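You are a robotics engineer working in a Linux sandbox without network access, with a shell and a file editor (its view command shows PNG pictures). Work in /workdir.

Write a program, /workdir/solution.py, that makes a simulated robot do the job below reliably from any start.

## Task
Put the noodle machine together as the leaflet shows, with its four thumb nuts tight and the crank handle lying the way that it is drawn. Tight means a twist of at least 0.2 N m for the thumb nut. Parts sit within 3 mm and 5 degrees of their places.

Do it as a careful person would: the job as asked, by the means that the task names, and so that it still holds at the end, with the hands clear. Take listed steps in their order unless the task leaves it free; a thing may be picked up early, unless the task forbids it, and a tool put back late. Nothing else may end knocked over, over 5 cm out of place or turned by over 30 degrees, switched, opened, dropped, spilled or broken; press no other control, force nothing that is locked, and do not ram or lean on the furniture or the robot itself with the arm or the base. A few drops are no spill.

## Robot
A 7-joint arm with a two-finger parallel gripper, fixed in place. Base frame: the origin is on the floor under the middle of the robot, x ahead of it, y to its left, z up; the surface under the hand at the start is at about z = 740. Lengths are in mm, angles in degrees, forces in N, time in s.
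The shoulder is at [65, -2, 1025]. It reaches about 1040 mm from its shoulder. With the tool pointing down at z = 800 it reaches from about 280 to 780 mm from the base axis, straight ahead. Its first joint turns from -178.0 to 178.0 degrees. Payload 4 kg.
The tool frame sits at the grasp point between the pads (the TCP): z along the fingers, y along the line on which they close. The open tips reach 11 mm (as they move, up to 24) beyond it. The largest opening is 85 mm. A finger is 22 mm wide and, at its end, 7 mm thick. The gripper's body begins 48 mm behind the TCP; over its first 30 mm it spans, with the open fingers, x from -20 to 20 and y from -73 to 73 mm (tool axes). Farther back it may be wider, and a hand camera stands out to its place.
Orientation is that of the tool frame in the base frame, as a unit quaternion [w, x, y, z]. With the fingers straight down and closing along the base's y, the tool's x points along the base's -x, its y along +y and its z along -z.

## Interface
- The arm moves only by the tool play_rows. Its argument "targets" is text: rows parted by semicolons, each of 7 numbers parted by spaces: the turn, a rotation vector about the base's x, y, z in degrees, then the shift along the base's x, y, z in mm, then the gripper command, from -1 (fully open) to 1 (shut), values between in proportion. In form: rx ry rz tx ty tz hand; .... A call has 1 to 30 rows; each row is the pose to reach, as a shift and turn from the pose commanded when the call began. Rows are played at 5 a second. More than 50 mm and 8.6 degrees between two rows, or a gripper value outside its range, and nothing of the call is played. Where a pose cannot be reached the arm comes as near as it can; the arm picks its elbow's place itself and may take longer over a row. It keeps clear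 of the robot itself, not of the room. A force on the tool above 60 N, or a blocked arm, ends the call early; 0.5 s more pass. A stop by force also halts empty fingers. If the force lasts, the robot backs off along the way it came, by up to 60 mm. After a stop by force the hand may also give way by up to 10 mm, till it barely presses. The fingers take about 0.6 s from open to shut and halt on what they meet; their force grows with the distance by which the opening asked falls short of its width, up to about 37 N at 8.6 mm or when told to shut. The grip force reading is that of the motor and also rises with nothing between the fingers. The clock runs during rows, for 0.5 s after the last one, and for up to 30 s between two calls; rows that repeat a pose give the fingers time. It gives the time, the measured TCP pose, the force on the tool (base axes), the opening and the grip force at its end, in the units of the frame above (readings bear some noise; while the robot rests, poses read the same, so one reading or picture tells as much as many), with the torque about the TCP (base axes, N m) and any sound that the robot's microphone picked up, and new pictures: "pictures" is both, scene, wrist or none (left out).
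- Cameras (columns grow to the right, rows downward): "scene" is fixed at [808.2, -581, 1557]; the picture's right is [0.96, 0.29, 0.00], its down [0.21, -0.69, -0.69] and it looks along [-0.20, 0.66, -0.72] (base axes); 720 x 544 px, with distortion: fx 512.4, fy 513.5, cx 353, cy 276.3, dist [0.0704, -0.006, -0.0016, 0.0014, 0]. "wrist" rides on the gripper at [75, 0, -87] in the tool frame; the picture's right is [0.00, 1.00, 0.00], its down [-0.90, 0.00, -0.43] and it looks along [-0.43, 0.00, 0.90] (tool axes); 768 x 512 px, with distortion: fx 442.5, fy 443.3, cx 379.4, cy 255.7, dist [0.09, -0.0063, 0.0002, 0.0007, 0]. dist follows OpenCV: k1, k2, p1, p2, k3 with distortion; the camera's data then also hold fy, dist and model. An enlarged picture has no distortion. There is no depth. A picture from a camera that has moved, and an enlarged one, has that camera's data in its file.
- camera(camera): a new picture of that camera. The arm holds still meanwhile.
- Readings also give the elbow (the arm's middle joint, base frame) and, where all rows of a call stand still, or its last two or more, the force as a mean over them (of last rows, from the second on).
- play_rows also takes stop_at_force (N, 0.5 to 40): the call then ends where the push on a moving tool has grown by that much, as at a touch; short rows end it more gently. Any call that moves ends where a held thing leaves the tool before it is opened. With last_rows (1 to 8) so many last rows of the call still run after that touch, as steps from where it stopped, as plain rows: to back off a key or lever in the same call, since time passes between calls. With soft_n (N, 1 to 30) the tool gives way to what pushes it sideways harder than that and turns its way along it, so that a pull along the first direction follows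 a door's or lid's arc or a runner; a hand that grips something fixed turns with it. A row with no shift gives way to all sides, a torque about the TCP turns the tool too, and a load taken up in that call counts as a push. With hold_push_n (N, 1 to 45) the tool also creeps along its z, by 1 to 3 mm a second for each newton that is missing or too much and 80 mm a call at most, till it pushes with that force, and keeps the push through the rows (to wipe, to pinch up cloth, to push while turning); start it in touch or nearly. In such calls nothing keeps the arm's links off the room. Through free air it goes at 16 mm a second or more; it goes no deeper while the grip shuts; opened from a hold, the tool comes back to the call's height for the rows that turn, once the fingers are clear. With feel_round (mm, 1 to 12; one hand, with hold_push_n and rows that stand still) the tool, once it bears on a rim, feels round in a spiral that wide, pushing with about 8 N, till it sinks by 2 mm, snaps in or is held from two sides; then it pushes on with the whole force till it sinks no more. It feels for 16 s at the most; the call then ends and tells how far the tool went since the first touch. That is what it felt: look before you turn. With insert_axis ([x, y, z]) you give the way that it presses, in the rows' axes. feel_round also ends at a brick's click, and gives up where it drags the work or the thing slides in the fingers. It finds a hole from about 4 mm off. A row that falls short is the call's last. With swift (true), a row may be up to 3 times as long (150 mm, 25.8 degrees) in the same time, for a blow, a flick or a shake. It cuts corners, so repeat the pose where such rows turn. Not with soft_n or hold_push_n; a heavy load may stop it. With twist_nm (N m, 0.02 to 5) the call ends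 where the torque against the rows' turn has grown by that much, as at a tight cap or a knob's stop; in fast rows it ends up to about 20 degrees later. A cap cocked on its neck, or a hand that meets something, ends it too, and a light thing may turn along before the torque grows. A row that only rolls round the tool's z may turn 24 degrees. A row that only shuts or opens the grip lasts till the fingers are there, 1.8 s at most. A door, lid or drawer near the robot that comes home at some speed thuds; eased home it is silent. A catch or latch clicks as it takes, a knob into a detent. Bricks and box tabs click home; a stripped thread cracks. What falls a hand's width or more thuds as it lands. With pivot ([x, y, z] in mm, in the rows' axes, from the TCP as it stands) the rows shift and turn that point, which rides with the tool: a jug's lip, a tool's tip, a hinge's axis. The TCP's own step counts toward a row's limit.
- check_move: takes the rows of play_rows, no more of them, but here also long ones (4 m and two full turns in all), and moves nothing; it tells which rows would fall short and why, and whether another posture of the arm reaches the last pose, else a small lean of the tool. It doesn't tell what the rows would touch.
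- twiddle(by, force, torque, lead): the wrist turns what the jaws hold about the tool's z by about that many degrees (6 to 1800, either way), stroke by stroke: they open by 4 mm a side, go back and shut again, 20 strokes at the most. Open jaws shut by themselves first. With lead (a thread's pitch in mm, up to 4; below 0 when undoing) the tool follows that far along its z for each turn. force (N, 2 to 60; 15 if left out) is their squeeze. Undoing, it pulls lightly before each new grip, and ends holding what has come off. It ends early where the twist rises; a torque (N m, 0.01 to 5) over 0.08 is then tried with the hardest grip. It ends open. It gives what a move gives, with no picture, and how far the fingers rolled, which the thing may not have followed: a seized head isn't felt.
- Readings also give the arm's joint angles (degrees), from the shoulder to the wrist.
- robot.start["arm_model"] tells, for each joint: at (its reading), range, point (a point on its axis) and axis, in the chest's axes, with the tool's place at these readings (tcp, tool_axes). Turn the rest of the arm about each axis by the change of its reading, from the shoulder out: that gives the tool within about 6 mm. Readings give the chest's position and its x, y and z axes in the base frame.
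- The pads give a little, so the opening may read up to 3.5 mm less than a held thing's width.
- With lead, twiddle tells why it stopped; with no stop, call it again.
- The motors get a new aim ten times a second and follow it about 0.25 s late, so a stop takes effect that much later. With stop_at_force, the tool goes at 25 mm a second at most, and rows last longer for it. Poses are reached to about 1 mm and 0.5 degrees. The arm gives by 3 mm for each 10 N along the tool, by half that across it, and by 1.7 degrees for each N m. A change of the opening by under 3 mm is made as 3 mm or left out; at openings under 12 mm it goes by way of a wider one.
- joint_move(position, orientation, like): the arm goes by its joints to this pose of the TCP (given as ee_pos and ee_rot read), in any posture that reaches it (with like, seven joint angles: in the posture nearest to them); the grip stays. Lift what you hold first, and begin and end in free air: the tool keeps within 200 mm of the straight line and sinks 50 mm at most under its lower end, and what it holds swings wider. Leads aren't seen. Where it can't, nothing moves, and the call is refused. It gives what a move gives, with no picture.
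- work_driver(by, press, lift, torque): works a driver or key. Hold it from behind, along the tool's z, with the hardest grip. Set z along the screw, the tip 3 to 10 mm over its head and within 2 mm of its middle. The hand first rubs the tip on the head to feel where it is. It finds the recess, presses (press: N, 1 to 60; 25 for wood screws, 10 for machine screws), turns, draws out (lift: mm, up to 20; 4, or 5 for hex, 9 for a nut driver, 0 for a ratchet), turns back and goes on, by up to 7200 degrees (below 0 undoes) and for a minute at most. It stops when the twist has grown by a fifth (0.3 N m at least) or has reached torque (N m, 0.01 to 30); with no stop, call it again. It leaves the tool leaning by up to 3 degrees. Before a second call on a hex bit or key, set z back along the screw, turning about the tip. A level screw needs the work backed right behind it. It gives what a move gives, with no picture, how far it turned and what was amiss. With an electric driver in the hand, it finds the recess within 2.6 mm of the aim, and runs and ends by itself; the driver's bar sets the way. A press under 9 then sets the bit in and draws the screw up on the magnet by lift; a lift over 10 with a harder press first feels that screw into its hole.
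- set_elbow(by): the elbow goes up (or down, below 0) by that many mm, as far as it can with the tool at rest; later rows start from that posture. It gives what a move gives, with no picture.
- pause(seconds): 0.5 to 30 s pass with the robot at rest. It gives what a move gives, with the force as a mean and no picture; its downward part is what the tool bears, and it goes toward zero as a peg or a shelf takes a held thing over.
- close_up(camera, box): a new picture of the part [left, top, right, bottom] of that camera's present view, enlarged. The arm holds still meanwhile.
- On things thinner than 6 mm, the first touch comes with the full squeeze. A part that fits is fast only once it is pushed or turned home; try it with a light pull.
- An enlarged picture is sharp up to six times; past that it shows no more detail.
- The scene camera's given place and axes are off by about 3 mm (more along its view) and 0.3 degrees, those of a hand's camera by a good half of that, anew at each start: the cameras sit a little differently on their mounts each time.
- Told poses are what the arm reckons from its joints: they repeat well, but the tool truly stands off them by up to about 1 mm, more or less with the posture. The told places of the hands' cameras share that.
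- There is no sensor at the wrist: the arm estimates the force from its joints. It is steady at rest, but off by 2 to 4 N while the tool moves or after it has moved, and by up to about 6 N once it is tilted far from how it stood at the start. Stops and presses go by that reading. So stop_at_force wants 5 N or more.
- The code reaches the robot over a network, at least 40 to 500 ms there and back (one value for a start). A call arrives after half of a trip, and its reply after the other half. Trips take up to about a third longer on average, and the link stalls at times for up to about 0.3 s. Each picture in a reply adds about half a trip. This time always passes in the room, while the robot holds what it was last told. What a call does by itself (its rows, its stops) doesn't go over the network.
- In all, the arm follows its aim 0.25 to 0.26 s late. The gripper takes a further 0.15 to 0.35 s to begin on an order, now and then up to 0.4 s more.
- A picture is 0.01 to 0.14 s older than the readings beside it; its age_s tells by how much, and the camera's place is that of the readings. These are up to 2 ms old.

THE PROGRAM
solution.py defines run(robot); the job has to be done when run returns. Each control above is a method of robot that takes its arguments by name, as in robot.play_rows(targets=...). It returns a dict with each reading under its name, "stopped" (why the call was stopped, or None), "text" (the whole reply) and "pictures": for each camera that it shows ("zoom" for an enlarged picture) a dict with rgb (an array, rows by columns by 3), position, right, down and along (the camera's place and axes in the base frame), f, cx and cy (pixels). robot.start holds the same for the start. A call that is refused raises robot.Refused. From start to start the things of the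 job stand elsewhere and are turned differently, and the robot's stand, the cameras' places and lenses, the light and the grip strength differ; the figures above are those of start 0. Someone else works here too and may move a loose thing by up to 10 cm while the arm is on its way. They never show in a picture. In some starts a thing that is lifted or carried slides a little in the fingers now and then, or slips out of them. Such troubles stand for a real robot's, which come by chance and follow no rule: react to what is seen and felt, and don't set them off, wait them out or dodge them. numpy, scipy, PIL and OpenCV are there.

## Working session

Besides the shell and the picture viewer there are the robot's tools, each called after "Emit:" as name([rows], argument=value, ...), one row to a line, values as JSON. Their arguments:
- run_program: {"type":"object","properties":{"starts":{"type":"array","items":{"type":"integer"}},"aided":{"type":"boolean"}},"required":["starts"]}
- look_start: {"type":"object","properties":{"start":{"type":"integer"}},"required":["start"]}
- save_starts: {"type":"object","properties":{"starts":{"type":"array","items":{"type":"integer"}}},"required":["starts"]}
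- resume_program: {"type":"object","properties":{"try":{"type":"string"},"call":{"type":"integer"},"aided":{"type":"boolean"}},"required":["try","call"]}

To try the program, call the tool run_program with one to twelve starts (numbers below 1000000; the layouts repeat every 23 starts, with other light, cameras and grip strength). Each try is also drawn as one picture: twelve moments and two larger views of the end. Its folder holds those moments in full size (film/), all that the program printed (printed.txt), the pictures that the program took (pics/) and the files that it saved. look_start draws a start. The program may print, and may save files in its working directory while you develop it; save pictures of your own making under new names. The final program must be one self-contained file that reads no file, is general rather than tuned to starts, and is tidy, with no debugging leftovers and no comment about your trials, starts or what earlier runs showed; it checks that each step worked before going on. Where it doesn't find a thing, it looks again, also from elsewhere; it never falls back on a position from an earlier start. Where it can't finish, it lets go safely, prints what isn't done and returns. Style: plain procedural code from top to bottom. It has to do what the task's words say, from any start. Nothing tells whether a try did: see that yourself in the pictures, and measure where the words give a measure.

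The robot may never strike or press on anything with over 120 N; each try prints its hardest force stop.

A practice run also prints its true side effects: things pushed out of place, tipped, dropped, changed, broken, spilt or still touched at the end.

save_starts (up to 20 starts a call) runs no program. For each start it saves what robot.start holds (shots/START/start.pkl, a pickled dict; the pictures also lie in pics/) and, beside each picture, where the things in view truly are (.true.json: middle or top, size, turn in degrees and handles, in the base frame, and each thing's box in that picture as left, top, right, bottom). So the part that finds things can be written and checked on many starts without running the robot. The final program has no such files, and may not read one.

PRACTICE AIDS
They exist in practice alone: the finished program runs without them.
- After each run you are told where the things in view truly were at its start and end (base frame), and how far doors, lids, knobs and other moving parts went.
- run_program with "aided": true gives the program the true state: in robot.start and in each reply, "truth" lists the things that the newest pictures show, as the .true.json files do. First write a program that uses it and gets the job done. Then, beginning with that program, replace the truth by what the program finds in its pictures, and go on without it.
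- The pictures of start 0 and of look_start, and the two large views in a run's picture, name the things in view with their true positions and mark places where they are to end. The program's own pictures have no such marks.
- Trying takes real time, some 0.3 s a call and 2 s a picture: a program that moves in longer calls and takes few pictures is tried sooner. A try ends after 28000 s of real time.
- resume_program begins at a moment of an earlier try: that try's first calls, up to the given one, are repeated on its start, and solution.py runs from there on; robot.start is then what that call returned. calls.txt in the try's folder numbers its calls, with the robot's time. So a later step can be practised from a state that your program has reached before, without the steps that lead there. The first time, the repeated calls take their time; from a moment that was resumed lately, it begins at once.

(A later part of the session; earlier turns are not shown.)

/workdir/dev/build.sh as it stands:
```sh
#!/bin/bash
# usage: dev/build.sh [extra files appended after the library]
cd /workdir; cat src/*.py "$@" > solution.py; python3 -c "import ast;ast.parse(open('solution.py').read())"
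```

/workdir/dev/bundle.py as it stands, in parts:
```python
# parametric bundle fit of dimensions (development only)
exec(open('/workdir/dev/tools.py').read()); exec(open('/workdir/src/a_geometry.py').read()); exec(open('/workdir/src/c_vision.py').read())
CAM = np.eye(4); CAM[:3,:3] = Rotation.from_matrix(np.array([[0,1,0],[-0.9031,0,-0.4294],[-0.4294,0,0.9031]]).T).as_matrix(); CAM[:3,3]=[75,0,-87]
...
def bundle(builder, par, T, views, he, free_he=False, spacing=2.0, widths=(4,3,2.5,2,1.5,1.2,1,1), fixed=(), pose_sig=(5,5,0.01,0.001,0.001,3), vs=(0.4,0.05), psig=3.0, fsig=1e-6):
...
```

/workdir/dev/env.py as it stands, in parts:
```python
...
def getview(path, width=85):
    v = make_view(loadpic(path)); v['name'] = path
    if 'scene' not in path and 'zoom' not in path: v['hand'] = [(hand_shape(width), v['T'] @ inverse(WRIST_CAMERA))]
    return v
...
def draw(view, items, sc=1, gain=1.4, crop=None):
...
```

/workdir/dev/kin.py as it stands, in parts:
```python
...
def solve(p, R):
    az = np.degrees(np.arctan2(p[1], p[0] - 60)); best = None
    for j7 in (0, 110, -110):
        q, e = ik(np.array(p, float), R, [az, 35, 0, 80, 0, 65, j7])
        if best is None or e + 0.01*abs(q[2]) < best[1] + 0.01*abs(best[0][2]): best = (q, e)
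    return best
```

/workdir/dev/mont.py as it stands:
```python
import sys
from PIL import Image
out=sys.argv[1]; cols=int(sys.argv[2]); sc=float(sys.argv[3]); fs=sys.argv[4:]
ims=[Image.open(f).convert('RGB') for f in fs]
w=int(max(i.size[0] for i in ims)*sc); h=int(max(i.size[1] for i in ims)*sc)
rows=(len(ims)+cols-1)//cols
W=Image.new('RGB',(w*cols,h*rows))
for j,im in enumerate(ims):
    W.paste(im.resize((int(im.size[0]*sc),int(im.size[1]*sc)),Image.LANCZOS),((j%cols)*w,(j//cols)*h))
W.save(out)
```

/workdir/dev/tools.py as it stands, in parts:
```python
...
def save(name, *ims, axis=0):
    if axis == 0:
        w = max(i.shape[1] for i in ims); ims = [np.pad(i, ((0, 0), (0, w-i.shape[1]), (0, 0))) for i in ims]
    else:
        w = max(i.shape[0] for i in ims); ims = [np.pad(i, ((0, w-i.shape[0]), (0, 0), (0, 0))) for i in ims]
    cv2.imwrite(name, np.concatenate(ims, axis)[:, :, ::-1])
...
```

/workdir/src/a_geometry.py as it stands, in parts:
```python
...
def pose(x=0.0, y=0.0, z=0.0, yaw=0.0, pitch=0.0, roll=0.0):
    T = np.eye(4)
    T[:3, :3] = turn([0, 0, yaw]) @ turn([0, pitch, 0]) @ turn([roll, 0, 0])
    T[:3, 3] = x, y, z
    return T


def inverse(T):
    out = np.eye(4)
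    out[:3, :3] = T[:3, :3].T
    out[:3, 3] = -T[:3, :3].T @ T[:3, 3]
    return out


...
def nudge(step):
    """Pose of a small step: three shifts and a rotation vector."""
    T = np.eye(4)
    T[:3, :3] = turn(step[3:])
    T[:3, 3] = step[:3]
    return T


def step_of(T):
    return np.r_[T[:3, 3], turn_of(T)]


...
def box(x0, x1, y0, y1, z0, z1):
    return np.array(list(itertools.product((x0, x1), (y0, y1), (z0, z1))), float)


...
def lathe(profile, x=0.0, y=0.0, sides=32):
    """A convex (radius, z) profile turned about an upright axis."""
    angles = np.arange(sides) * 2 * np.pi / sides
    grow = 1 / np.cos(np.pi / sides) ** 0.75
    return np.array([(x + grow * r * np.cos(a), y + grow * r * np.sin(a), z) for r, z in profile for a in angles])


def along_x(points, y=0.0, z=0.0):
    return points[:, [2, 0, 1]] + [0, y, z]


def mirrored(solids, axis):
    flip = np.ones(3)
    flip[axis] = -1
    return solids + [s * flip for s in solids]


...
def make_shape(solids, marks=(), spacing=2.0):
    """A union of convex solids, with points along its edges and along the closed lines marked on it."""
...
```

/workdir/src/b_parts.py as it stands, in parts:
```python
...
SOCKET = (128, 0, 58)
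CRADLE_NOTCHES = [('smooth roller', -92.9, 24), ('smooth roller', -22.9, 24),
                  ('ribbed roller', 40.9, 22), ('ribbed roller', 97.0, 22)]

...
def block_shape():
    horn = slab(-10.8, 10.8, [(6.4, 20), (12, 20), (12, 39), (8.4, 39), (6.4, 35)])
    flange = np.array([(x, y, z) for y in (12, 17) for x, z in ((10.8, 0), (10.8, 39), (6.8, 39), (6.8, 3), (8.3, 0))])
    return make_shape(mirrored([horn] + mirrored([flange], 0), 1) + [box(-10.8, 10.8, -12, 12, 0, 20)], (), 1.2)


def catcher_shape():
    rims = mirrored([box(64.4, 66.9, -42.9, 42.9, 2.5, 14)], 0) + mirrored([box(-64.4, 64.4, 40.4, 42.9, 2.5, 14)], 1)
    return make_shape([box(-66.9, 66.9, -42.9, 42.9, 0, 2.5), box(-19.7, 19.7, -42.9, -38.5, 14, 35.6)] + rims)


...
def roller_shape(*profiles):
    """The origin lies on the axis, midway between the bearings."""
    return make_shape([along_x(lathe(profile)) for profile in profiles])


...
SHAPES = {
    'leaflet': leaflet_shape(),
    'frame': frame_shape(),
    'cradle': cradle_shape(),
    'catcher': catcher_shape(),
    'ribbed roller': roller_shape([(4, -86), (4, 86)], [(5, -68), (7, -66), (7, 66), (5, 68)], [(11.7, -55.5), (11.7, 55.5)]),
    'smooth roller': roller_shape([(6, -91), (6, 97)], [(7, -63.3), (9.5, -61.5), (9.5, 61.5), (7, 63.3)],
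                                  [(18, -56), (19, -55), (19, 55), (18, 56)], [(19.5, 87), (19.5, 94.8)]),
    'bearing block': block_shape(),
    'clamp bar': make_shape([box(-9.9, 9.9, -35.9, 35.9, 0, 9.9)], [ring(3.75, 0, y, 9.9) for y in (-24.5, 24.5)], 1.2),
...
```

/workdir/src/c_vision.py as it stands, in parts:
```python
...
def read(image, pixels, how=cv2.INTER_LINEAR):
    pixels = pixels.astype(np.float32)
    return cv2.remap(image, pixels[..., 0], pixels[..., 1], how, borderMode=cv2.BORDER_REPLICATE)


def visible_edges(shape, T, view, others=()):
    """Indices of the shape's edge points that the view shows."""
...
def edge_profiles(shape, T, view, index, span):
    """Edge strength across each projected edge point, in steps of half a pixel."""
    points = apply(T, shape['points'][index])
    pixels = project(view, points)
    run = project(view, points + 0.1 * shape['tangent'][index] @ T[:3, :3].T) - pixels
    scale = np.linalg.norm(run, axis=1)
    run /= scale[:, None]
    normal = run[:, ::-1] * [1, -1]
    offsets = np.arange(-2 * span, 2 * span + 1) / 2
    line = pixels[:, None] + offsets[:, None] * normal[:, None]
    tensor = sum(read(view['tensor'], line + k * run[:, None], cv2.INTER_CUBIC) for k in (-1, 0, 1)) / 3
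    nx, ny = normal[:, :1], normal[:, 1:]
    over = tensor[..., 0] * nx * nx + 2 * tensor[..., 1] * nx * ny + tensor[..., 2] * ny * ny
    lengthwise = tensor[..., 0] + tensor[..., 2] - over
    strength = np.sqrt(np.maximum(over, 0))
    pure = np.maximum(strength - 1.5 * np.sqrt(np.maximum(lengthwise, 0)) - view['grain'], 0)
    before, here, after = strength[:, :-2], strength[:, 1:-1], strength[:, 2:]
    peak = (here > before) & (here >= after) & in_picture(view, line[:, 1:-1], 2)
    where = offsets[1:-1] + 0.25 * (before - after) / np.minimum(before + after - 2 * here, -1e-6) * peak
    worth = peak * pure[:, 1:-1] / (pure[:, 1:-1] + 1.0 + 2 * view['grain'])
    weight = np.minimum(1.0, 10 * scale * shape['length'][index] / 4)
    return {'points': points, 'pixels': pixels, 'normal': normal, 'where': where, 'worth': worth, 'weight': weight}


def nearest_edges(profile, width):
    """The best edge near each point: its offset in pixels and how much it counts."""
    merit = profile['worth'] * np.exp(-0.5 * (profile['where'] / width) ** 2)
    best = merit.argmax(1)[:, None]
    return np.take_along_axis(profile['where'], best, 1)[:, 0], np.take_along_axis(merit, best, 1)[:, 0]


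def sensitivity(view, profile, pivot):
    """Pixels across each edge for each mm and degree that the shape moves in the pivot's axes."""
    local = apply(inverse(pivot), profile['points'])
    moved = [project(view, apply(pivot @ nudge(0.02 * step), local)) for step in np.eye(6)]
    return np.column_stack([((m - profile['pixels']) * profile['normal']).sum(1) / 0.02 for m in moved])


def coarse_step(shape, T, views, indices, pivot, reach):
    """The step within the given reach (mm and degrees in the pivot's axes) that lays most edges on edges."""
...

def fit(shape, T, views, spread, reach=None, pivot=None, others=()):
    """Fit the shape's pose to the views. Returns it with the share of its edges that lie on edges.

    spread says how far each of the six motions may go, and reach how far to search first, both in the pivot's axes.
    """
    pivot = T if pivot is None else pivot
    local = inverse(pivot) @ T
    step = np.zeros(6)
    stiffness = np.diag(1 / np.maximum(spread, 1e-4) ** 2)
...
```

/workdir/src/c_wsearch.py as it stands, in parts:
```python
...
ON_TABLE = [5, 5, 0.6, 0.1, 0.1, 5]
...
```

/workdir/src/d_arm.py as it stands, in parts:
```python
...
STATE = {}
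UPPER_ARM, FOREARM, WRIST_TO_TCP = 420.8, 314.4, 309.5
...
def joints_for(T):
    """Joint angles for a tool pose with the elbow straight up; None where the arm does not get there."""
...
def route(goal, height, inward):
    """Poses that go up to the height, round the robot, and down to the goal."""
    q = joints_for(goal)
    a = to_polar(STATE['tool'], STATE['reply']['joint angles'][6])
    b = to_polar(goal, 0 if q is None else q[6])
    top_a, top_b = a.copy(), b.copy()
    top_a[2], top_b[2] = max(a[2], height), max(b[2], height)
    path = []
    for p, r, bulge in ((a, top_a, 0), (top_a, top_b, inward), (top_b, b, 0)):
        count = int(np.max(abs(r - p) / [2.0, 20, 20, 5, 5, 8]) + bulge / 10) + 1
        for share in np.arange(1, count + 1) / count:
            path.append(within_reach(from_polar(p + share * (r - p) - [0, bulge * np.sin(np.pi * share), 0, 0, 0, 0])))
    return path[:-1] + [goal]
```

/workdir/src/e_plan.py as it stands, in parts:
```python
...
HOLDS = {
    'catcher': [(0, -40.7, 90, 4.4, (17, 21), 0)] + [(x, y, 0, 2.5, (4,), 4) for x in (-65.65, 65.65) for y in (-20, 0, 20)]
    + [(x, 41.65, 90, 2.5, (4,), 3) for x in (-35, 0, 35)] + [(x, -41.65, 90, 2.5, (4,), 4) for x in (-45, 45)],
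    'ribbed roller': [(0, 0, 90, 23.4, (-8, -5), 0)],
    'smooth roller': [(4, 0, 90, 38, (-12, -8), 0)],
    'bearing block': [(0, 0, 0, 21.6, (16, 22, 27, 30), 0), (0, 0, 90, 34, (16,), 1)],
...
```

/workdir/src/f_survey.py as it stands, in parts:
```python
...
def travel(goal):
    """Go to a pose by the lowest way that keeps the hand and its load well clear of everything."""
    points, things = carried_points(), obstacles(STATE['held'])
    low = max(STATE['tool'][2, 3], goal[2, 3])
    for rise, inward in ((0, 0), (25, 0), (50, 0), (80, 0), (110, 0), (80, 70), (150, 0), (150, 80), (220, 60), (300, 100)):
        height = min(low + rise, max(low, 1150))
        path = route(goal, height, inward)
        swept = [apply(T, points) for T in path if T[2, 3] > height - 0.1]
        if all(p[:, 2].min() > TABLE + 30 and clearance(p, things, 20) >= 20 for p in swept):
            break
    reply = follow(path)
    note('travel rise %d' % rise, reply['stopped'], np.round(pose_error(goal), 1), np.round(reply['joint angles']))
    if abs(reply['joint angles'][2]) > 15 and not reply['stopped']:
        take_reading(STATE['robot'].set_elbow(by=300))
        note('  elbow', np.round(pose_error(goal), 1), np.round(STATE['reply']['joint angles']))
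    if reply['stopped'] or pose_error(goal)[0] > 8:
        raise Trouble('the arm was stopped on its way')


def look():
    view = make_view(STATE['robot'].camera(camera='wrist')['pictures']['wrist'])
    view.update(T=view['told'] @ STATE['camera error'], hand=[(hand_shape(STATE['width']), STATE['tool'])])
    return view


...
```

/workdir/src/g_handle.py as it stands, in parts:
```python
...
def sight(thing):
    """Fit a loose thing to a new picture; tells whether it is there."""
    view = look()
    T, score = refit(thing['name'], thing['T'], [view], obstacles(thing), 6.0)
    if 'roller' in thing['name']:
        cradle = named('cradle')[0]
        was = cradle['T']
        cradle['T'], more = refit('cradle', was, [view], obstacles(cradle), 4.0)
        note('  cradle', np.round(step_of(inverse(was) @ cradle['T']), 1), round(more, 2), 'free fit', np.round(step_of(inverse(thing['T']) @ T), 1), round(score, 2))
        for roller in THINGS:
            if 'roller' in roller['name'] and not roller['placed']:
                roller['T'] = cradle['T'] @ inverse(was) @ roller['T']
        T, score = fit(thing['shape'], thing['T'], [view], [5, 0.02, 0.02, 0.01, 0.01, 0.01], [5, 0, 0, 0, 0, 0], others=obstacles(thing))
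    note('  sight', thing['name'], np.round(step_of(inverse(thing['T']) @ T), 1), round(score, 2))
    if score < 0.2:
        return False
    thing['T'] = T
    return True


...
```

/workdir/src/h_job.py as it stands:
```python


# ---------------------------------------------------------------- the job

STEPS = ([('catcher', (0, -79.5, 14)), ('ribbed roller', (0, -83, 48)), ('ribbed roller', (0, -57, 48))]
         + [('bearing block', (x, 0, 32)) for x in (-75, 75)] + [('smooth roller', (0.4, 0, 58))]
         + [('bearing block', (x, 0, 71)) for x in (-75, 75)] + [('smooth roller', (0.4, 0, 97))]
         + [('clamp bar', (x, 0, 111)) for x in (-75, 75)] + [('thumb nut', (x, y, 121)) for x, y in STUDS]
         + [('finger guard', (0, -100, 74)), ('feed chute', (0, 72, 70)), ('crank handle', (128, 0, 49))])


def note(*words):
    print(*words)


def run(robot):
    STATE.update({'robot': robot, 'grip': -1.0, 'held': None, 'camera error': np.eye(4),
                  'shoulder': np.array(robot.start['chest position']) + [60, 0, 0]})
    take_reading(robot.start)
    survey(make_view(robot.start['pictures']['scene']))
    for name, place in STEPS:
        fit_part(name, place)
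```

View /tmp/m.png

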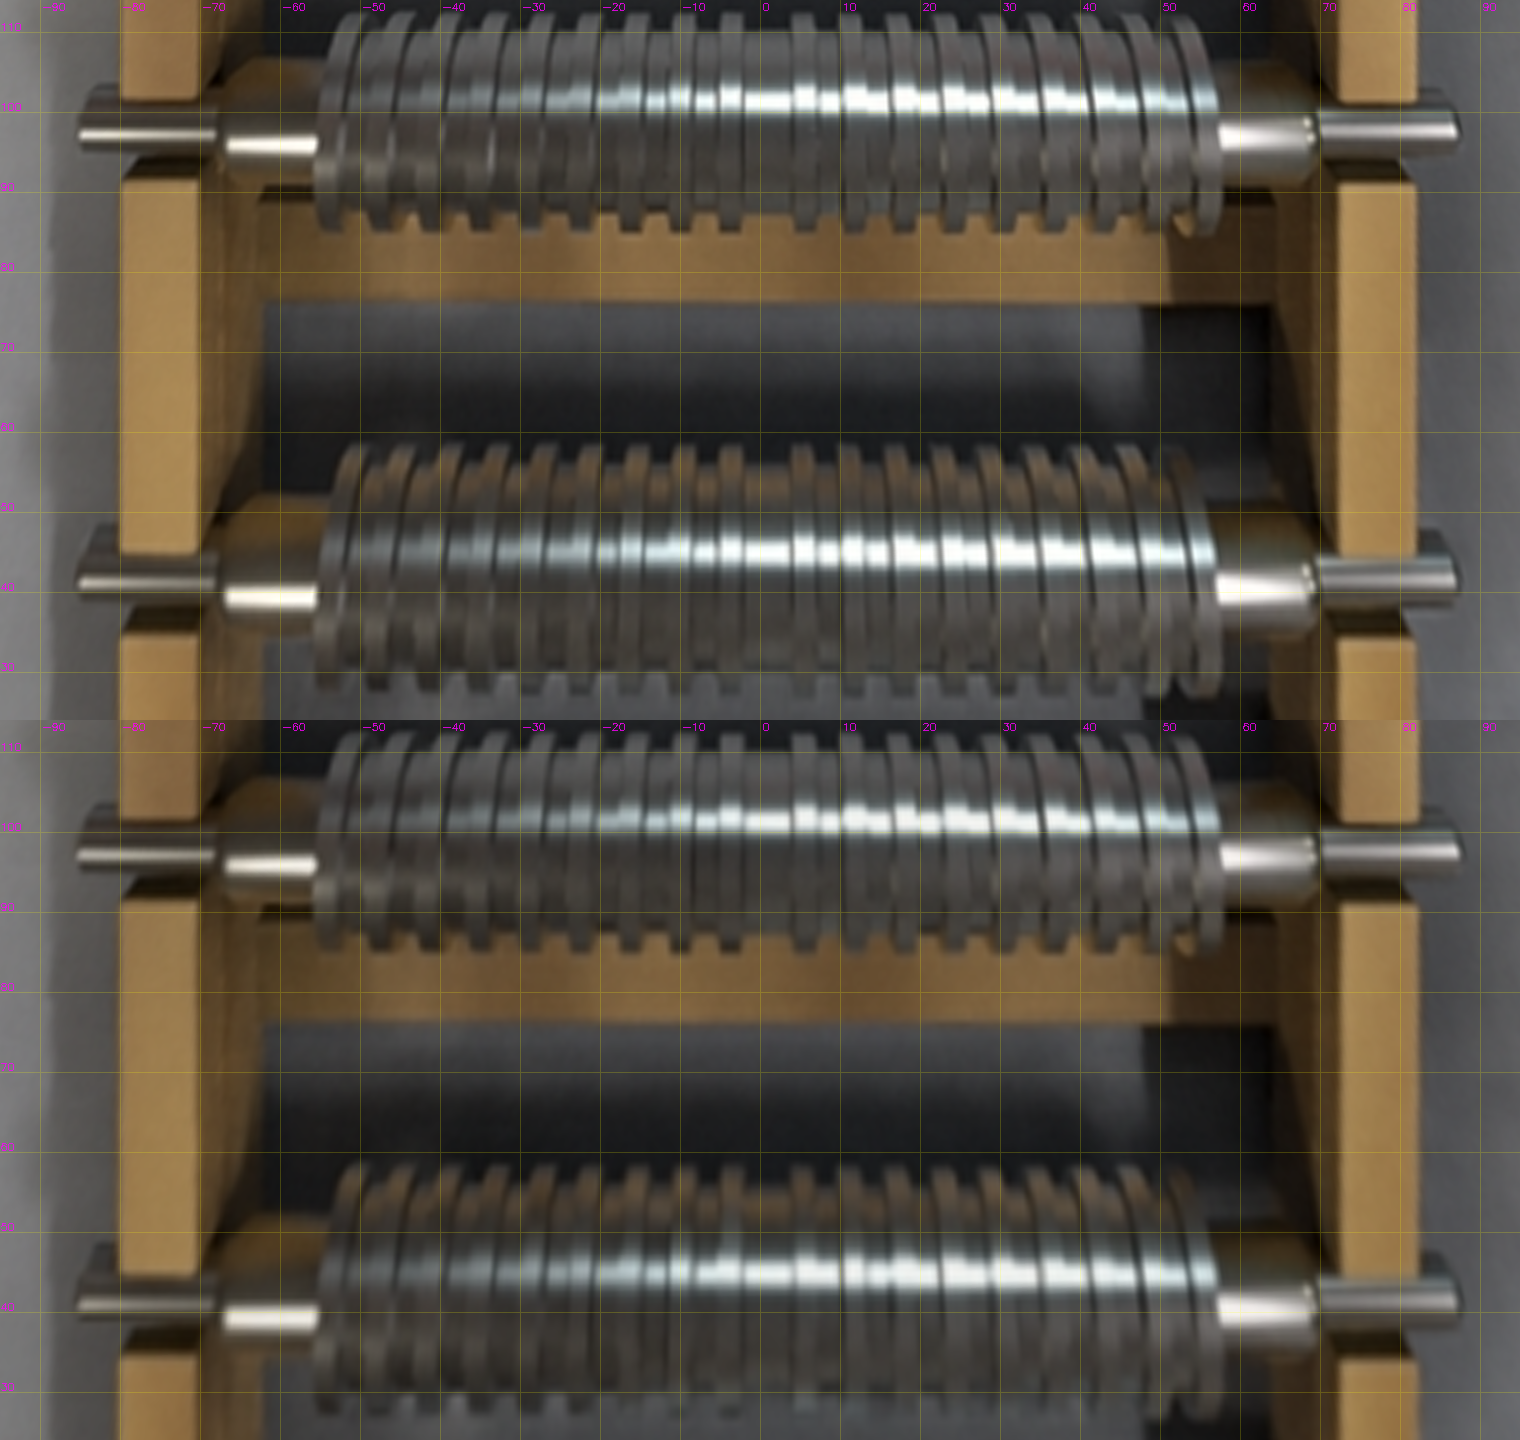

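```bash
cd /workdir && python3 - <<'E'
p='src/b_parts.py'; s=open(p).read()
s=s.replace("""[(5, -68), (7, -66), (7, 66), (5, 68)], [(11.7, -55.5), (11.7, 55.5)]),""","""[(5, -68), (7, -66), (7, 66), (5, 68)], [(10, -53), (10, 53)],
                                  *[[(12, side * x), (12, side * (x + 3))] for side in (-1, 1) for x in range(3, 54, 6)]),""")
s=s.replace("along_x(lathe(profile)) for","along_x(lathe(profile, sides=24)) for")
s=s.replace("box(-19.7, 19.7, -42.9, -38.5, 14, 35.6)","box(-19.7, 19.7, -43, -38.3, 14, 35.6)")
open(p,'w').write(s)
p='src/e_plan.py'; s=open(p).read()
s=s.replace("(0, -40.7, 90, 4.4,","(0, -40.6, 90, 4.8,").replace("23.4","24")
open(p,'w').write(s)
p='src/f_survey.py'; s=open(p).read()
s=s.replace("""    if abs(reply['joint angles'][2]) > 15 and not reply['stopped']:""","""    q = joints_for(goal)
    if q is not None and reply['elbow'][2] < STATE['shoulder'][2] + UPPER_ARM * np.cos(np.radians(q[1])) - 25 and not reply['stopped']:""")
open(p,'w').write(s)
p='src/h_job.py'; s=open(p).read()
s=s.replace("    print(*words)","    print(*words, file=open('log.txt', 'a'))")
open(p,'w').write(s)
p='src/g_handle.py'; s=open(p).read()
s=s.replace("    if score < 0.2:\n        return False","    if score < 0.12:\n        return False")
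open(p,'w').write(s)
p='src/f_survey.py'; s=open(p).read()
s=s.replace("""    view.update(T=view['told']""","""    note('  pic t=%.1f' % STATE['reply']['time'])
    view.update(T=view['told']""") if 0 else s
open(p,'w').write(s)
E
dev/build.sh
```

```text
(no output)
```

Emit:
run_program(starts=[0])

```text
start 0: the program crashed; ended at 291 s after 163 calls; force stops 0; side effects: none; picture: runs/010_start0/film.png
truly, at the start (base frame, mm): noodle machine frame middle [579.0, 223.0, 806.0], turned -44.0 degrees; bearing block middle [364.0, 197.0, 759.0], turned -43.0 degrees; bearing block middle [614.0, -15.0, 759.0], turned -134.0 degrees; bearing block middle [733.0, 114.0, 759.0], turned 13.0 degrees; bearing block middle [683.0, -116.0, 759.0], turned -151.0 degrees; smooth roller middle [290.0, 309.0, 764.0], turned 43.0 degrees; ribbed roller middle [388.0, 401.0, 762.0], turned -138.0 degrees; clamp bar middle [731.0, -183.0, 745.0], turned -54.0 degrees; smooth roller middle [342.0, 356.0, 764.0], turned 43.0 degrees; ribbed roller middle [429.0, 439.0, 762.0], turned -138.0 degrees; clamp bar middle [794.0, -214.0, 745.0], turned -28.0 degrees; noodle catcher middle [824.0, -57.0, 758.0], turned -51.0 degrees; finger guard middle [607.0, 511.0, 752.0], turned 87.0 degrees; feed chute middle [881.0, 42.0, 752.0], turned -48.0 degrees; crank handle middle [694.0, 32.0, 749.0], turned -50.0 degrees; thumb nut middle [240.0, 258.0, 747.0], turned -57.0 degrees
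truly, at the end (base frame, mm): noodle machine frame middle [579.0, 223.0, 806.0], turned -44.0 degrees; bearing block middle [521.0, 295.0, 791.0], turned -44.0 degrees; bearing block middle [614.0, -15.0, 759.0], turned -134.0 degrees; bearing block middle [629.0, 190.0, 791.0], turned 136.0 degrees; bearing block middle [683.0, -116.0, 759.0], turned -151.0 degrees; smooth roller middle [578.0, 239.0, 798.0], turned 46.0 degrees; ribbed roller middle [516.0, 183.0, 788.0], turned -134.0 degrees; clamp bar middle [731.0, -183.0, 745.0], turned -54.0 degrees; smooth roller middle [342.0, 356.0, 764.0], turned 42.0 degrees; ribbed roller middle [534.0, 202.0, 788.0], turned 46.0 degrees; clamp bar middle [794.0, -214.0, 745.0], turned -28.0 degrees; noodle catcher middle [519.0, 186.0, 772.0], turned -44.0 degrees; finger guard middle [607.0, 511.0, 752.0], turned 87.0 degrees; feed chute middle [881.0, 42.0, 752.0], turned -48.0 degrees; crank handle middle [694.0, 32.0, 749.0], turned -50.0 degrees; thumb nut middle [240.0, 258.0, 747.0], turned -57.0 degrees
Traceback (most recent call last):
  File "solution.py", line 1140, in run
    fit_part(name, place)
    ~~~~~~~~^^^^^^^^^^^^^
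  File "solution.py", line 1116, in fit_part
    sight_frame(view)
    ~~~~~~~~~~~^^^^^^
  File "solution.py", line 1058, in sight_frame
    raise Trouble('the frame is not where it was')
<run_path>.Trouble: the frame is not where it was
```

```bash
cd /workdir && ls runs/010_start0; sed -n '/STEP ribbed/,$p' runs/010_start0/log.txt | cut -c1-170 | grep -v '^stopped\|^travel'; python3 dev/mont.py /tmp/m.png 4 0.6 $(ls runs/010_start0/pics/*wrist.png | tail -n 12)
```

```text
calls.txt
film
film.png
log.txt
pics
printed.txt
solution.py
STEP ribbed roller (0, -83, 48) cost 0.0 lean 0 drop 0 opening 44 t=81
  cradle [-0.4  0.3 -0.2 -0.1 -0.   0. ] 0.61 free fit [ 2.4  0.6 -0.7  0.  -0.   0.1] 0.22
  sight ribbed roller [ 0.1  0.  -0.   0.  -0.   0. ] 0.24
  down False [ 0.1  0.7  0.6 -0.3 -0.3  0.1]
  closed 24.5 36.8 [-0.1 -0.1 -0.2  0.1 -0.  -0. ] [-0.4, 0.8, -0.3]
  lifted 24.5 [-1.5, 2.3, -5.0] [-0.5, -0.14, -0.22] None
  load [ 0.4  0.1  0.5 -0.1 -0.3  0.1] 0.44
  frame [ 0.18  0.46 -0.14 -0.    0.   -0.05] 0.51
  load [ 0.1 -0.3  0.4 -0.   0.   0. ] 0.45
  frame [-0.14 -0.01 -0.1   0.    0.01 -0.  ] 0.53
  placed False [0.  0.1 0.1] [-1.7, 0.6, -0.9] 
  frame [ 0.35 -0.34 -0.09 -0.01  0.    0.01] 0.53
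  check [-0.1  0.  -0.2  0.1 -0.   0.1] 0.3
STEP ribbed roller (0, -57, 48) cost 4.3 lean 0 drop 10 opening 44 t=112
  elbow [0.6 0.5] [ 42.  47. -16.  74.  14.  61.  72.]
  cradle [ 0.2  0.5  0.4 -0.   0.   0. ] 0.64 free fit [-0.3 -0.7 -0.3  0.  -0.   0. ] 0.43
  sight ribbed roller [ 0.1 -0.  -0.  -0.  -0.  -0. ] 0.4
  down False [-0.3 -0.2 -0.5 -0.   0.5 -0.1]
  closed 24.5 36.7 [ 0.1 -0.2  0.2  0.   0.   0. ] [-0.3, 2.5, -0.9]
  lifted 24.5 [-1.6, 3.9, -4.6] [-0.56, -0.26, -0.3] None
  load [ 0.   0.2  0.1 -0.   0.3  0.1] 0.4
  frame [-0.15  0.16  0.27  0.02  0.01 -0.  ] 0.46
  load [-0.3 -0.   0.1 -0.  -0.1  0.1] 0.4
  frame [-0.15 -0.21  0.08  0.01  0.01  0.03] 0.47
  placed False [-0.5  0.1  9.2] [-3.1, 0.5, -3.6] 
  frame [ 0.04  0.03  0.16  0.01  0.01 -0.05] 0.51
  check [-0.3  0.   0.3 -0.  -0.3 -0.2] 0.32
STEP bearing block (-75, 0, 32) cost 1.2 lean 0 drop 0 opening 41 t=163
  sight bearing block [-0.2 -0.1 -0.6  0.   0.   0.1] 0.57
  down False [-0.1  0.3 -0.4  0.3 -0.1 -0.1]
  closed 21.6 37.5 [-0.2  0.4  0.1 -0.2  0.1 -0. ] [0.0, 2.0, -2.5]
  lifted 21.6 [-1.4, 1.4, -3.2] [-0.25, -0.1, -0.29] None
  load [ 0.6  0.5 -0.7  0.6  0.2 -0.2] 0.48
  frame [ 0.36  0.38 -0.11 -0.01  0.02  0.09] 0.54
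  load [-0.  -0.1 -0.1  0.   0.2  0.1] 0.48
  frame [-0.14 -0.19  0.13 -0.    0.02 -0.01] 0.55
  load [ 0.2 -0.1  0.2  0.1 -0.1 -0. ] 0.5
  frame [ 0.05 -0.1  -0.18 -0.    0.02 -0.01] 0.56
  placed False [ 0.3 -0.3 -0.5] [0.0, 1.5, 2.0] 
  frame [-0.16  0.19  0.02 -0.01 -0.   -0.01] 0.57
  check [-0.4  0.3  0.2  0.4  0.1 -0.1] 0.54
STEP bearing block (75, 0, 32) cost 6.2 lean 0 drop 15 opening 41 t=205
  sight bearing block [-0.   0.2 -0.6  0.   0.   0.1] 0.56
  down False [-0.4  0.1  0.2 -0.1  0.3  0. ]
  closed 21.6 37.1 [ 0.2 -0.3 -0.8  0.  -0.3 -0. ] [-3.4, 3.3, -0.8]
  lifted 21.6 [-0.8, 2.6, -2.5] [-0.49, -0.13, -0.05] None
  load [ 0.4  0.2 -0.6  0.2  0.1  0. ] 0.49
  frame [-0.06 -0.56 -0.24 -0.01 -0.01 -0.05] 0.62
  load [ 2.3  0.6 -3.2  0.1  2.1 -0.4] 0.31
  frame [-0.03  0.27 -0.22 -0.   -0.01  0.03] 0.62
  load [-2.2 -0.6  3.4 -0.1 -2.1  0.2] 0.48
  frame [ 0.33 -0.04 -0.   -0.   -0.   -0.02] 0.63
  placed False [ 0.1 -0.2 13.9] [-1.0, 1.4, -2.3] 
  frame [-0.19 -0.    0.44  0.   -0.01  0.02] 0.62
  check [-0.4 -0.9  1.   0.2 -0.1  0.1] 0.56
STEP smooth roller (0.4, 0, 58) cost 0.0 lean 0 drop 0 opening 58 t=259
  cradle [-0.  -0.4 -0.9 -0.   0.   0. ] 0.53 free fit [-1.5 -1.1  0.3  0.  -0.  -0.1] 0.29
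  sight smooth roller [-3.2 -0.  -0.  -0.  -0.   0. ] 0.16
  down False [ 0.1  0.3 -0.6 -0.2  0.3 -0.1]
  closed 37.6 36.6 [ 0.7  0.6  0.4 -0.2 -0.1 -0. ] [-1.1, 2.0, 0.3]
  lifted 37.6 [-1.3, 2.7, -5.4] [-0.37, -0.17, -0.21] None
  load [-0.3 -0.1  1.4  0.1 -0.  -0.2] 0.52
  frame [-0.19 -0.04 -0.6  -0.06 -0.02  0.06] 0.43
  load [ 0.1  0.5  0.6 -0.  -0.1  0. ] 0.48
  frame [ 0.1  -0.11  0.05 -0.03 -0.01 -0.02] 0.41
  placed False [-0.6  0.  -1. ] [-2.0, 3.3, -3.4] 
  frame [-0.42  0.24  0.12  0.01 -0.01 -0.04] 0.22
```

View /tmp/m.png

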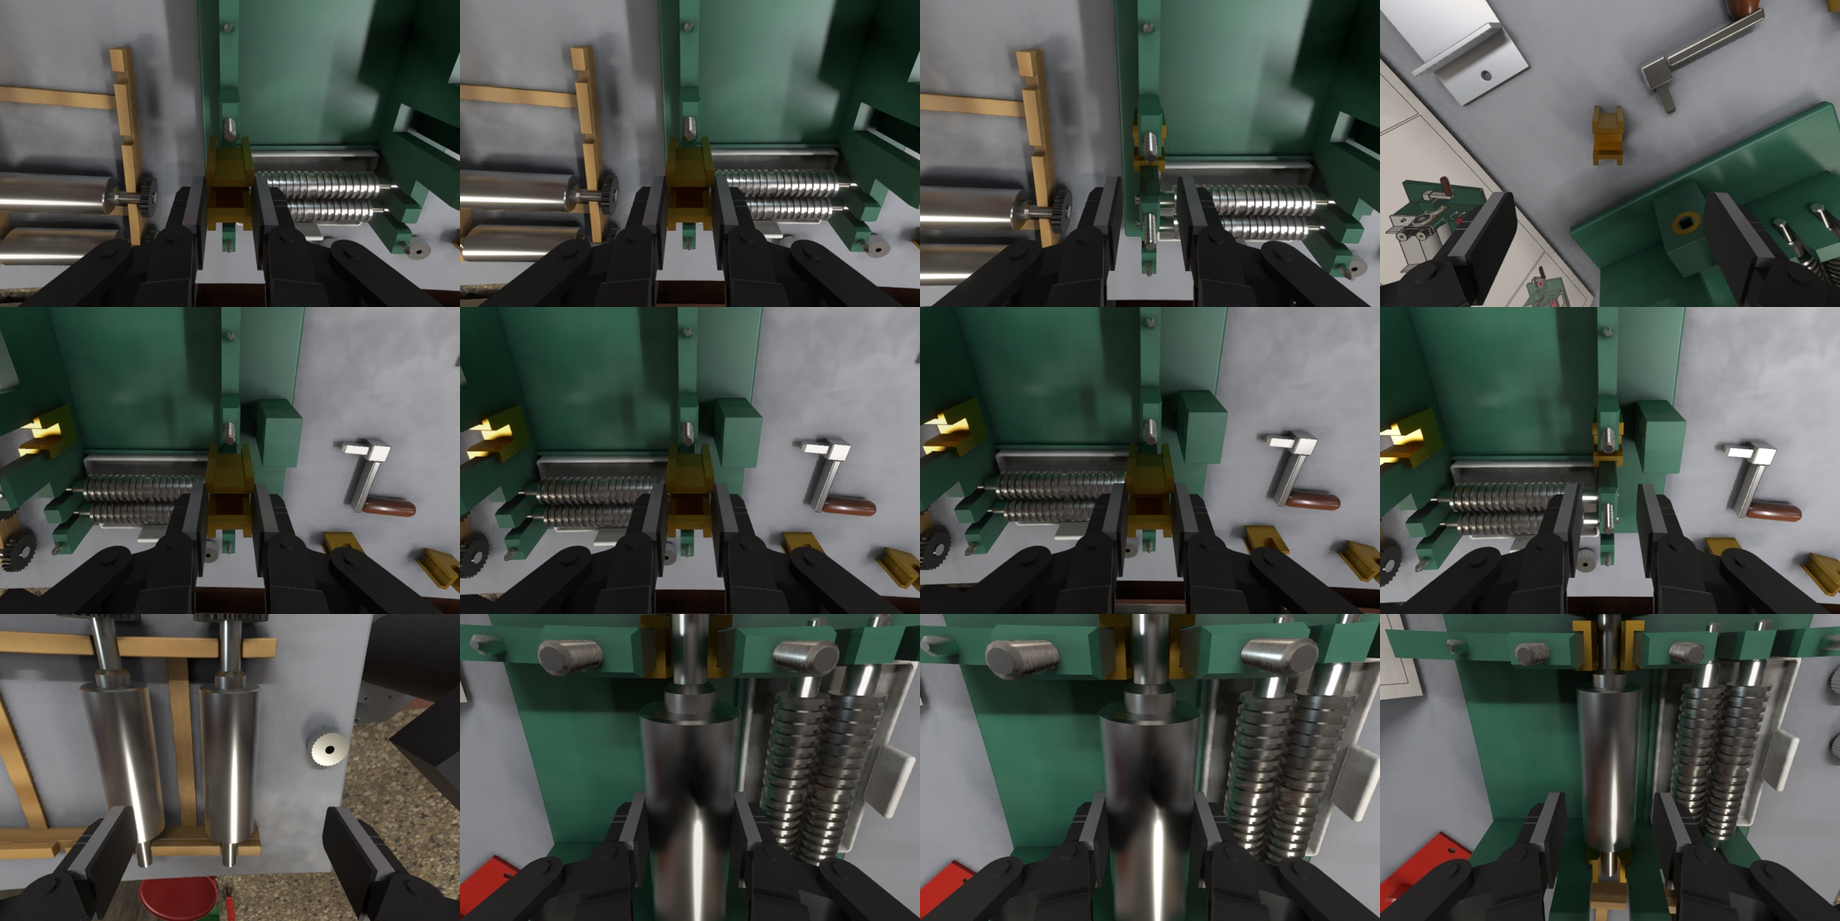

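```bash
cd /workdir && ls runs/010_start0/pics/*wrist.png | tail -n 4; cat > /tmp/t4.py <<'E'
exec(open('/workdir/dev/env.py').read())
he=nudge([-0.68,0.5,-0.24,-0.1,-0.08,-0.16])
F=pose(573.9,242.8,740,-44.2); C=pose(356.6,373.5,740.3,-48.3)
ps=sorted(glob.glob('runs/010_start0/pics/*wrist.png'))[-4:]
vs=[getview(p,w) for p,w in zip(ps,(85,38,38,43))]
for v in vs: v['T']=v['told']@he
S=SHAPES
C,s=fit(S['cradle'],C,[vs[0]],ON_TABLE,[3,3,0,0,0,1]); 
a=draw(vs[0],[(S['cradle'],C),(S['smooth roller'],C@pose(0,-92.9,24)),(S['smooth roller'],C@pose(0,-22.9,24))],1.3)
parts=[(S['smooth roller'],pose(0,0,58)),(S['bearing block'],pose(75,0,32)),(S['bearing block'],pose(-75,0,32)),(S['ribbed roller'],pose(0,-83,48)),(S['ribbed roller'],pose(0,-57,48)),(S['catcher'],pose(0,-79.5,14))]
F,s=fit(S['frame'],F,[vs[3]],[2,2,1,.02,.02,1],[3,3,0,0,0,1],others=[(a_,F@b) for a_,b in parts]); print(s,F[:3,3],vs[3]['grain'],vs[2]['grain'])
b=draw(vs[3],[(S['frame'],F)]+[(a_,F@b) for a_,b in parts],1.3)
save('/tmp/m.png',a,b,axis=1)
E
python3 /tmp/t4.py
```

```text
runs/010_start0/pics/169_wrist.png
runs/010_start0/pics/180_wrist.png
runs/010_start0/pics/184_wrist.png
runs/010_start0/pics/191_wrist.png
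0.5091464176137315 [574.07 242.67 739.64] 0.3400639593601227 0.37377870082855225
```

View /tmp/m.png

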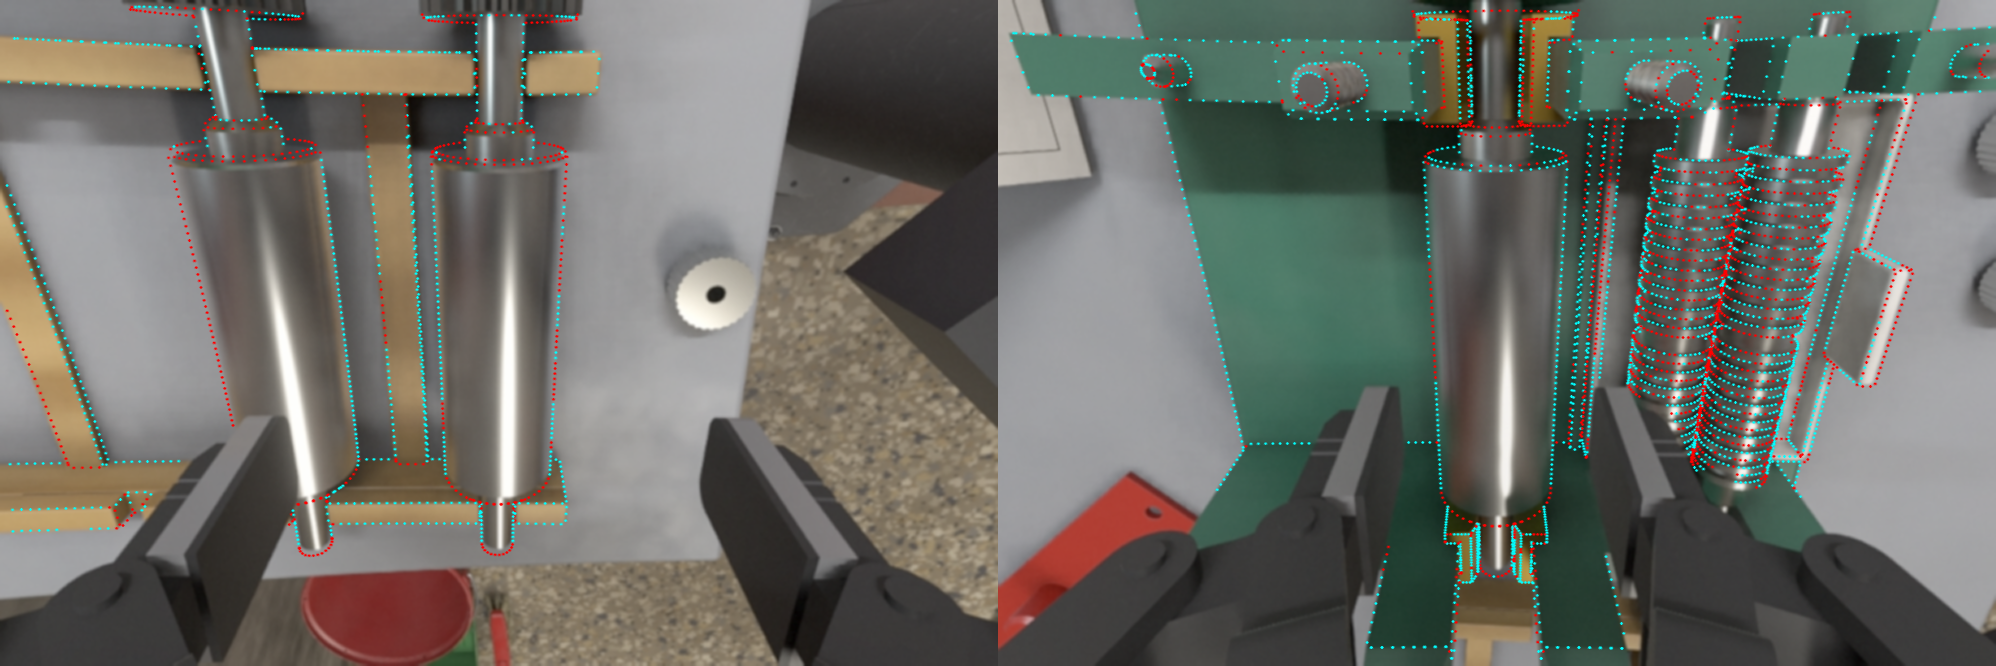

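```bash
cd /workdir && cat > /tmp/t5.py <<'E'
exec(open('/workdir/dev/bundle.py').read())
def builder(p):
    posts = [(-118.6, -99.5), (-86.3, -29.5), (-16.3, 36.3), (45.5, 92.4), (101.6, 118.6)]
    rail = [box(70, 79.8, -118.6, 118.6, 0, 18)] + [box(70, 79.8, a, b, 18, 25.7) for a, b in posts]
    out=mirrored(rail, 0) + [box(-70, 70, y - 6.3, y + 6.3, 0, 3.2) for y in (-58, 69)]
    for k in '12':
        pr=[[(p['ra'],p['a0']),(p['ra'],p['a1'])],[(p['rc'],-p['lc']),(p['rs'],-p['ls']),(p['rs'],p['ls']),(p['rc'],p['lc'])],[(p['rb'],-p['lb']),(p['rb'],p['lb'])],[(p['rg'],p['g0']),(p['rg'],p['g1'])]]
        out+=[along_x(lathe(q,sides=24),p['y'+k],p['z'])+[p['x'+k],0,0] for q in pr]
    for k in '34':
        pr=[[(4,-p['la']),(4,p['la'])],[(5,-p['rl2']),(7,-p['rl1']),(7,p['rl1']),(5,p['rl2'])],[(p['rcore'],-53),(p['rcore'],53)]]+[[(p['rr'], side * x), (p['rr'], side * (x + 3))] for side in (-1, 1) for x in range(3, 54, 6)]
        out+=[along_x(lathe(q,sides=24),p['y'+k],p['zr'])+[p['x'+k],0,0] for q in pr]
    return out,[]
par=dict(ra=6,a0=-90,a1=97,rc=7,lc=63.3,rs=9.5,ls=61.5,rb=18.8,lb=54,rg=19.5,g0=87,g1=94.8,z=24,y1=-92.9,y2=-22.9,x1=0,x2=0,la=86,rl1=66,rl2=68,rcore=10,rr=12.2,y3=40.9,y4=97,zr=22,x3=0,x4=0)
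T=pose(356.9,373.6,740,-48.3)
sh=make_shape(*builder(par))
views=[]
for p in sorted(glob.glob('runs/006_start0/pics/*wrist.png')+glob.glob('runs/006_start0/pics/*zoom.png'))[1:]:
    v=getview(p); i=visible_edges(sh,T,v)
    if len(i)>900 and np.linalg.norm(v['T'][:3,3]-T[:3,3])<340: views.append(v)
print([v['name'][21:] for v in views])
par,T,he,sh=bundle(builder,par,T,views,[-0.68,0.5,-0.24,-0.1,-0.08,-0.16],free_he=False,widths=(3,2.5,2,1.5,1.2,1,1))
save('/tmp/m.png',*[draw(v,[(sh,T)],2.2,crop=5) for v in views[:2]],axis=1)
E
python3 /tmp/t5.py
```

```text
['037_wrist.png', '049_wrist.png', '050_zoom.png', '055_wrist.png', '056_zoom.png', '061_wrist.png', '062_zoom.png', '067_wrist.png', '068_zoom.png', '073_wrist.png', '074_zoom.png']
ra=5.87, a0=-89.32, a1=97.94, rc=5.96, lc=63.36, rs=9.38, ls=60.59, rb=18.84, lb=53.25, rg=19.98, g0=88.05, g1=95.56, z=23.01, y1=-92.81, y2=-22.83, x1=-0.08, x2=-0.07, la=85.25, rl1=66.28, rl2=67.75, rcore=9.99, rr=12.05, y3=40.98, y4=96.88, zr=21.09, x3=-0.06, x4=-0.06
pose [356.98 373.97 740.  ] -48.29 he [-0.68  0.5  -0.24 -0.1  -0.08 -0.16] focal % 0.0 scores [0.44 0.47 0.5  0.52 0.55 0.6  0.63 0.42 0.46 0.42 0.46] dv max [0.42 0.41 1.33 0.15 0.07 0.07]
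```

View /tmp/m.png

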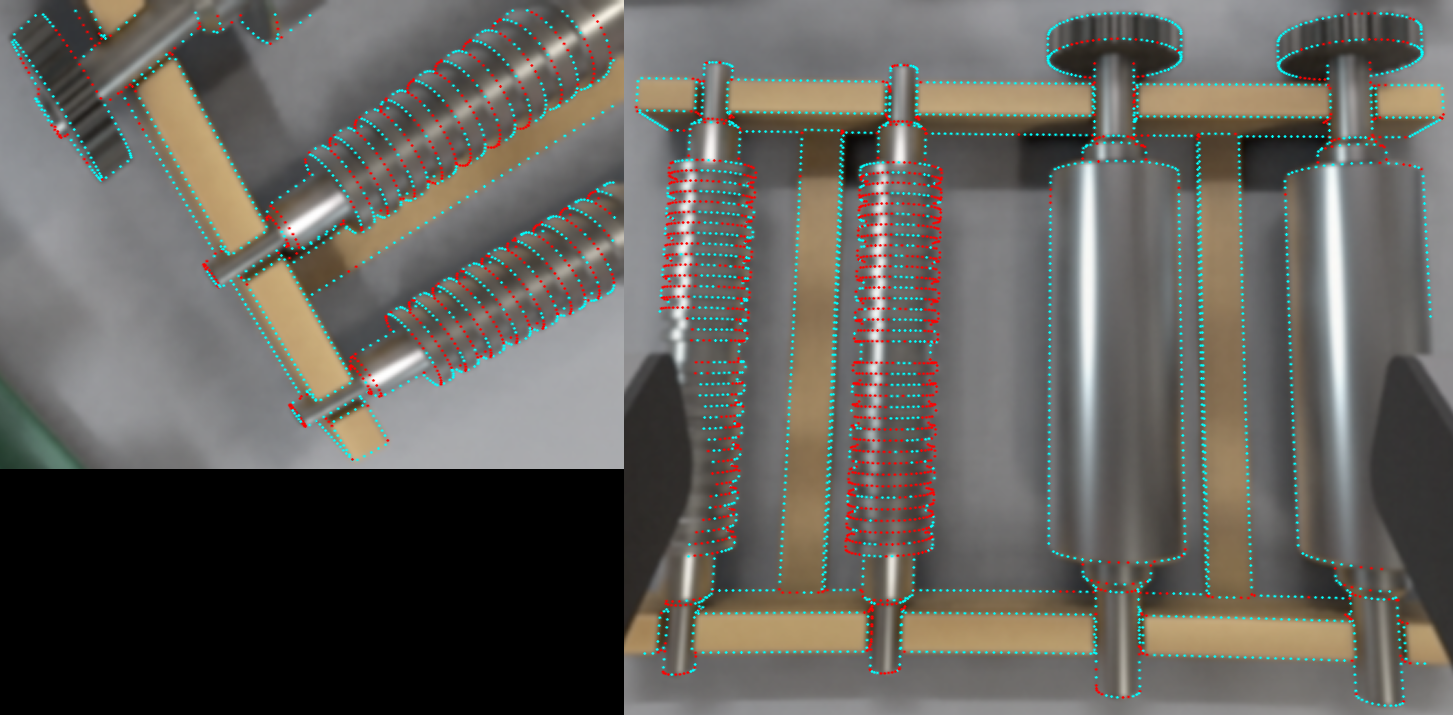

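```bash
cd /workdir && python3 - <<'E'
p='src/b_parts.py'; s=open(p).read()
a=s.index("    'smooth roller': roller_shape("); b=s.index("    'bearing block': block_shape()")
s=s[:a]+"""    'smooth roller': roller_shape([(5.9, -89.5), (5.9, 98.1)], [(6, -63.4), (9.4, -60.6), (9.4, 60.6), (6, 63.4)],
                                  [(18.85, -53.4), (18.85, 53.4)], [(20, 88), (20, 95.6)]),
"""+s[b:]
s=s.replace("[(4, -86), (4, 86)], [(5, -68), (7, -66), (7, 66), (5, 68)]","[(4, -85.5), (4, 85.5)], [(5, -67.8), (7, -66.2), (7, 66.2), (5, 67.8)]")
s=s.replace("a, b, 18, 25.7)","a, b, 18, 26.3)").replace("-92.9, 24)","-92.9, 23.8)").replace("-22.9, 24)","-22.9, 23.8)").replace("40.9, 22)","40.9, 21.8)").replace("97.0, 22)","96.9, 21.8)")
s=s.replace("y + 6.3, 0, 3.2)","y + 6.3, 0, 3.7)")
open(p,'w').write(s)
p='src/h_job.py'; s=open(p).read()
s=s.replace("(0.4, 0,","(0, 0,")
open(p,'w').write(s)
p='src/e_plan.py'; s=open(p).read()
s=s.replace("(4, 0, 90, 38,","(4, 0, 90, 37.7,").replace("(0, 0, 90, 24,","(0, 0, 90, 24.4,")
open(p,'w').write(s)
p='src/c_vision.py'; s=open(p).read()
s=s.replace("""'worth': worth, 'weight': weight}""","""'worth': worth, 'weight': weight,
            'slack': np.clip(view['lens'][0] / np.linalg.norm(points - view['T'][:3, 3], axis=1) / 2.2, 1, 2)}""")
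s=s.replace("(profile['where'] / width) ** 2)","(profile['where'] / (width * profile['slack'][:, None])) ** 2)")
a=s.index("def fit(shape")
s=s[:a]+'''def refine(shape, local, views, pivot, step, spread, others):
    """Draw the shape's edges onto the nearest edges in the views, ever more narrowly."""
    stiffness = np.diag(1 / np.square(spread, dtype=float))
    for stage, width in enumerate((2.5, 1.8, 1.3, 1.0, 0.8, 0.8)):
        now = pivot @ nudge(step)
        if stage in (0, 2):
            indices = [visible_edges(shape, now @ local, view, others) for view in views]
        matrix, vector, found, total = stiffness.copy(), -stiffness @ step, 0.0, 5.0
        for view, index in zip(views, indices):
            if len(index) > 5:
                profile = edge_profiles(shape, now @ local, view, index, int(4.5 * width) + 1)
                offset, merit = nearest_edges(profile, width)
                slope = sensitivity(view, profile, now)
                weight = merit * profile['weight'] / profile['slack'] ** 2
                matrix += slope.T @ (slope * weight[:, None])
                vector += slope.T @ (offset * weight)
                found += merit @ profile['weight']
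                total += profile['weight'].sum()
        step = step + np.linalg.solve(matrix, vector)
    return pivot @ nudge(step) @ local, found / total


def fit(shape, T, views, spread, reach=None, pivot=None, others=()):
    """Fit the shape's pose to the views. Returns it with the share of its edges that lie on edges.

    spread says how far each of the six motions may go, and reach how far to search, both in the pivot's axes.
    """
    pivot = T if pivot is None else pivot
    seen = [(view, visible_edges(shape, T, view, others)) for view in views]
    views, indices = [v for v, i in seen if len(i) > 5], [i for v, i in seen if len(i) > 5]
    best = refine(shape, inverse(pivot) @ T, views, pivot, np.zeros(6), spread, others)
    if views and reach is not None:
        step = coarse_step(shape, T, views, indices, pivot, np.array(reach, float))
        if abs(step - step_of(inverse(pivot) @ best[0] @ inverse(T) @ pivot)).max() > 0.6:
            other = refine(shape, inverse(pivot) @ T, views, pivot, step, spread, others)
            if other[1] > 1.05 * best[1]:
                return other
    return best
'''
open(p,'w').write(s)
E
dev/build.sh
```

```text
(no output)
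```

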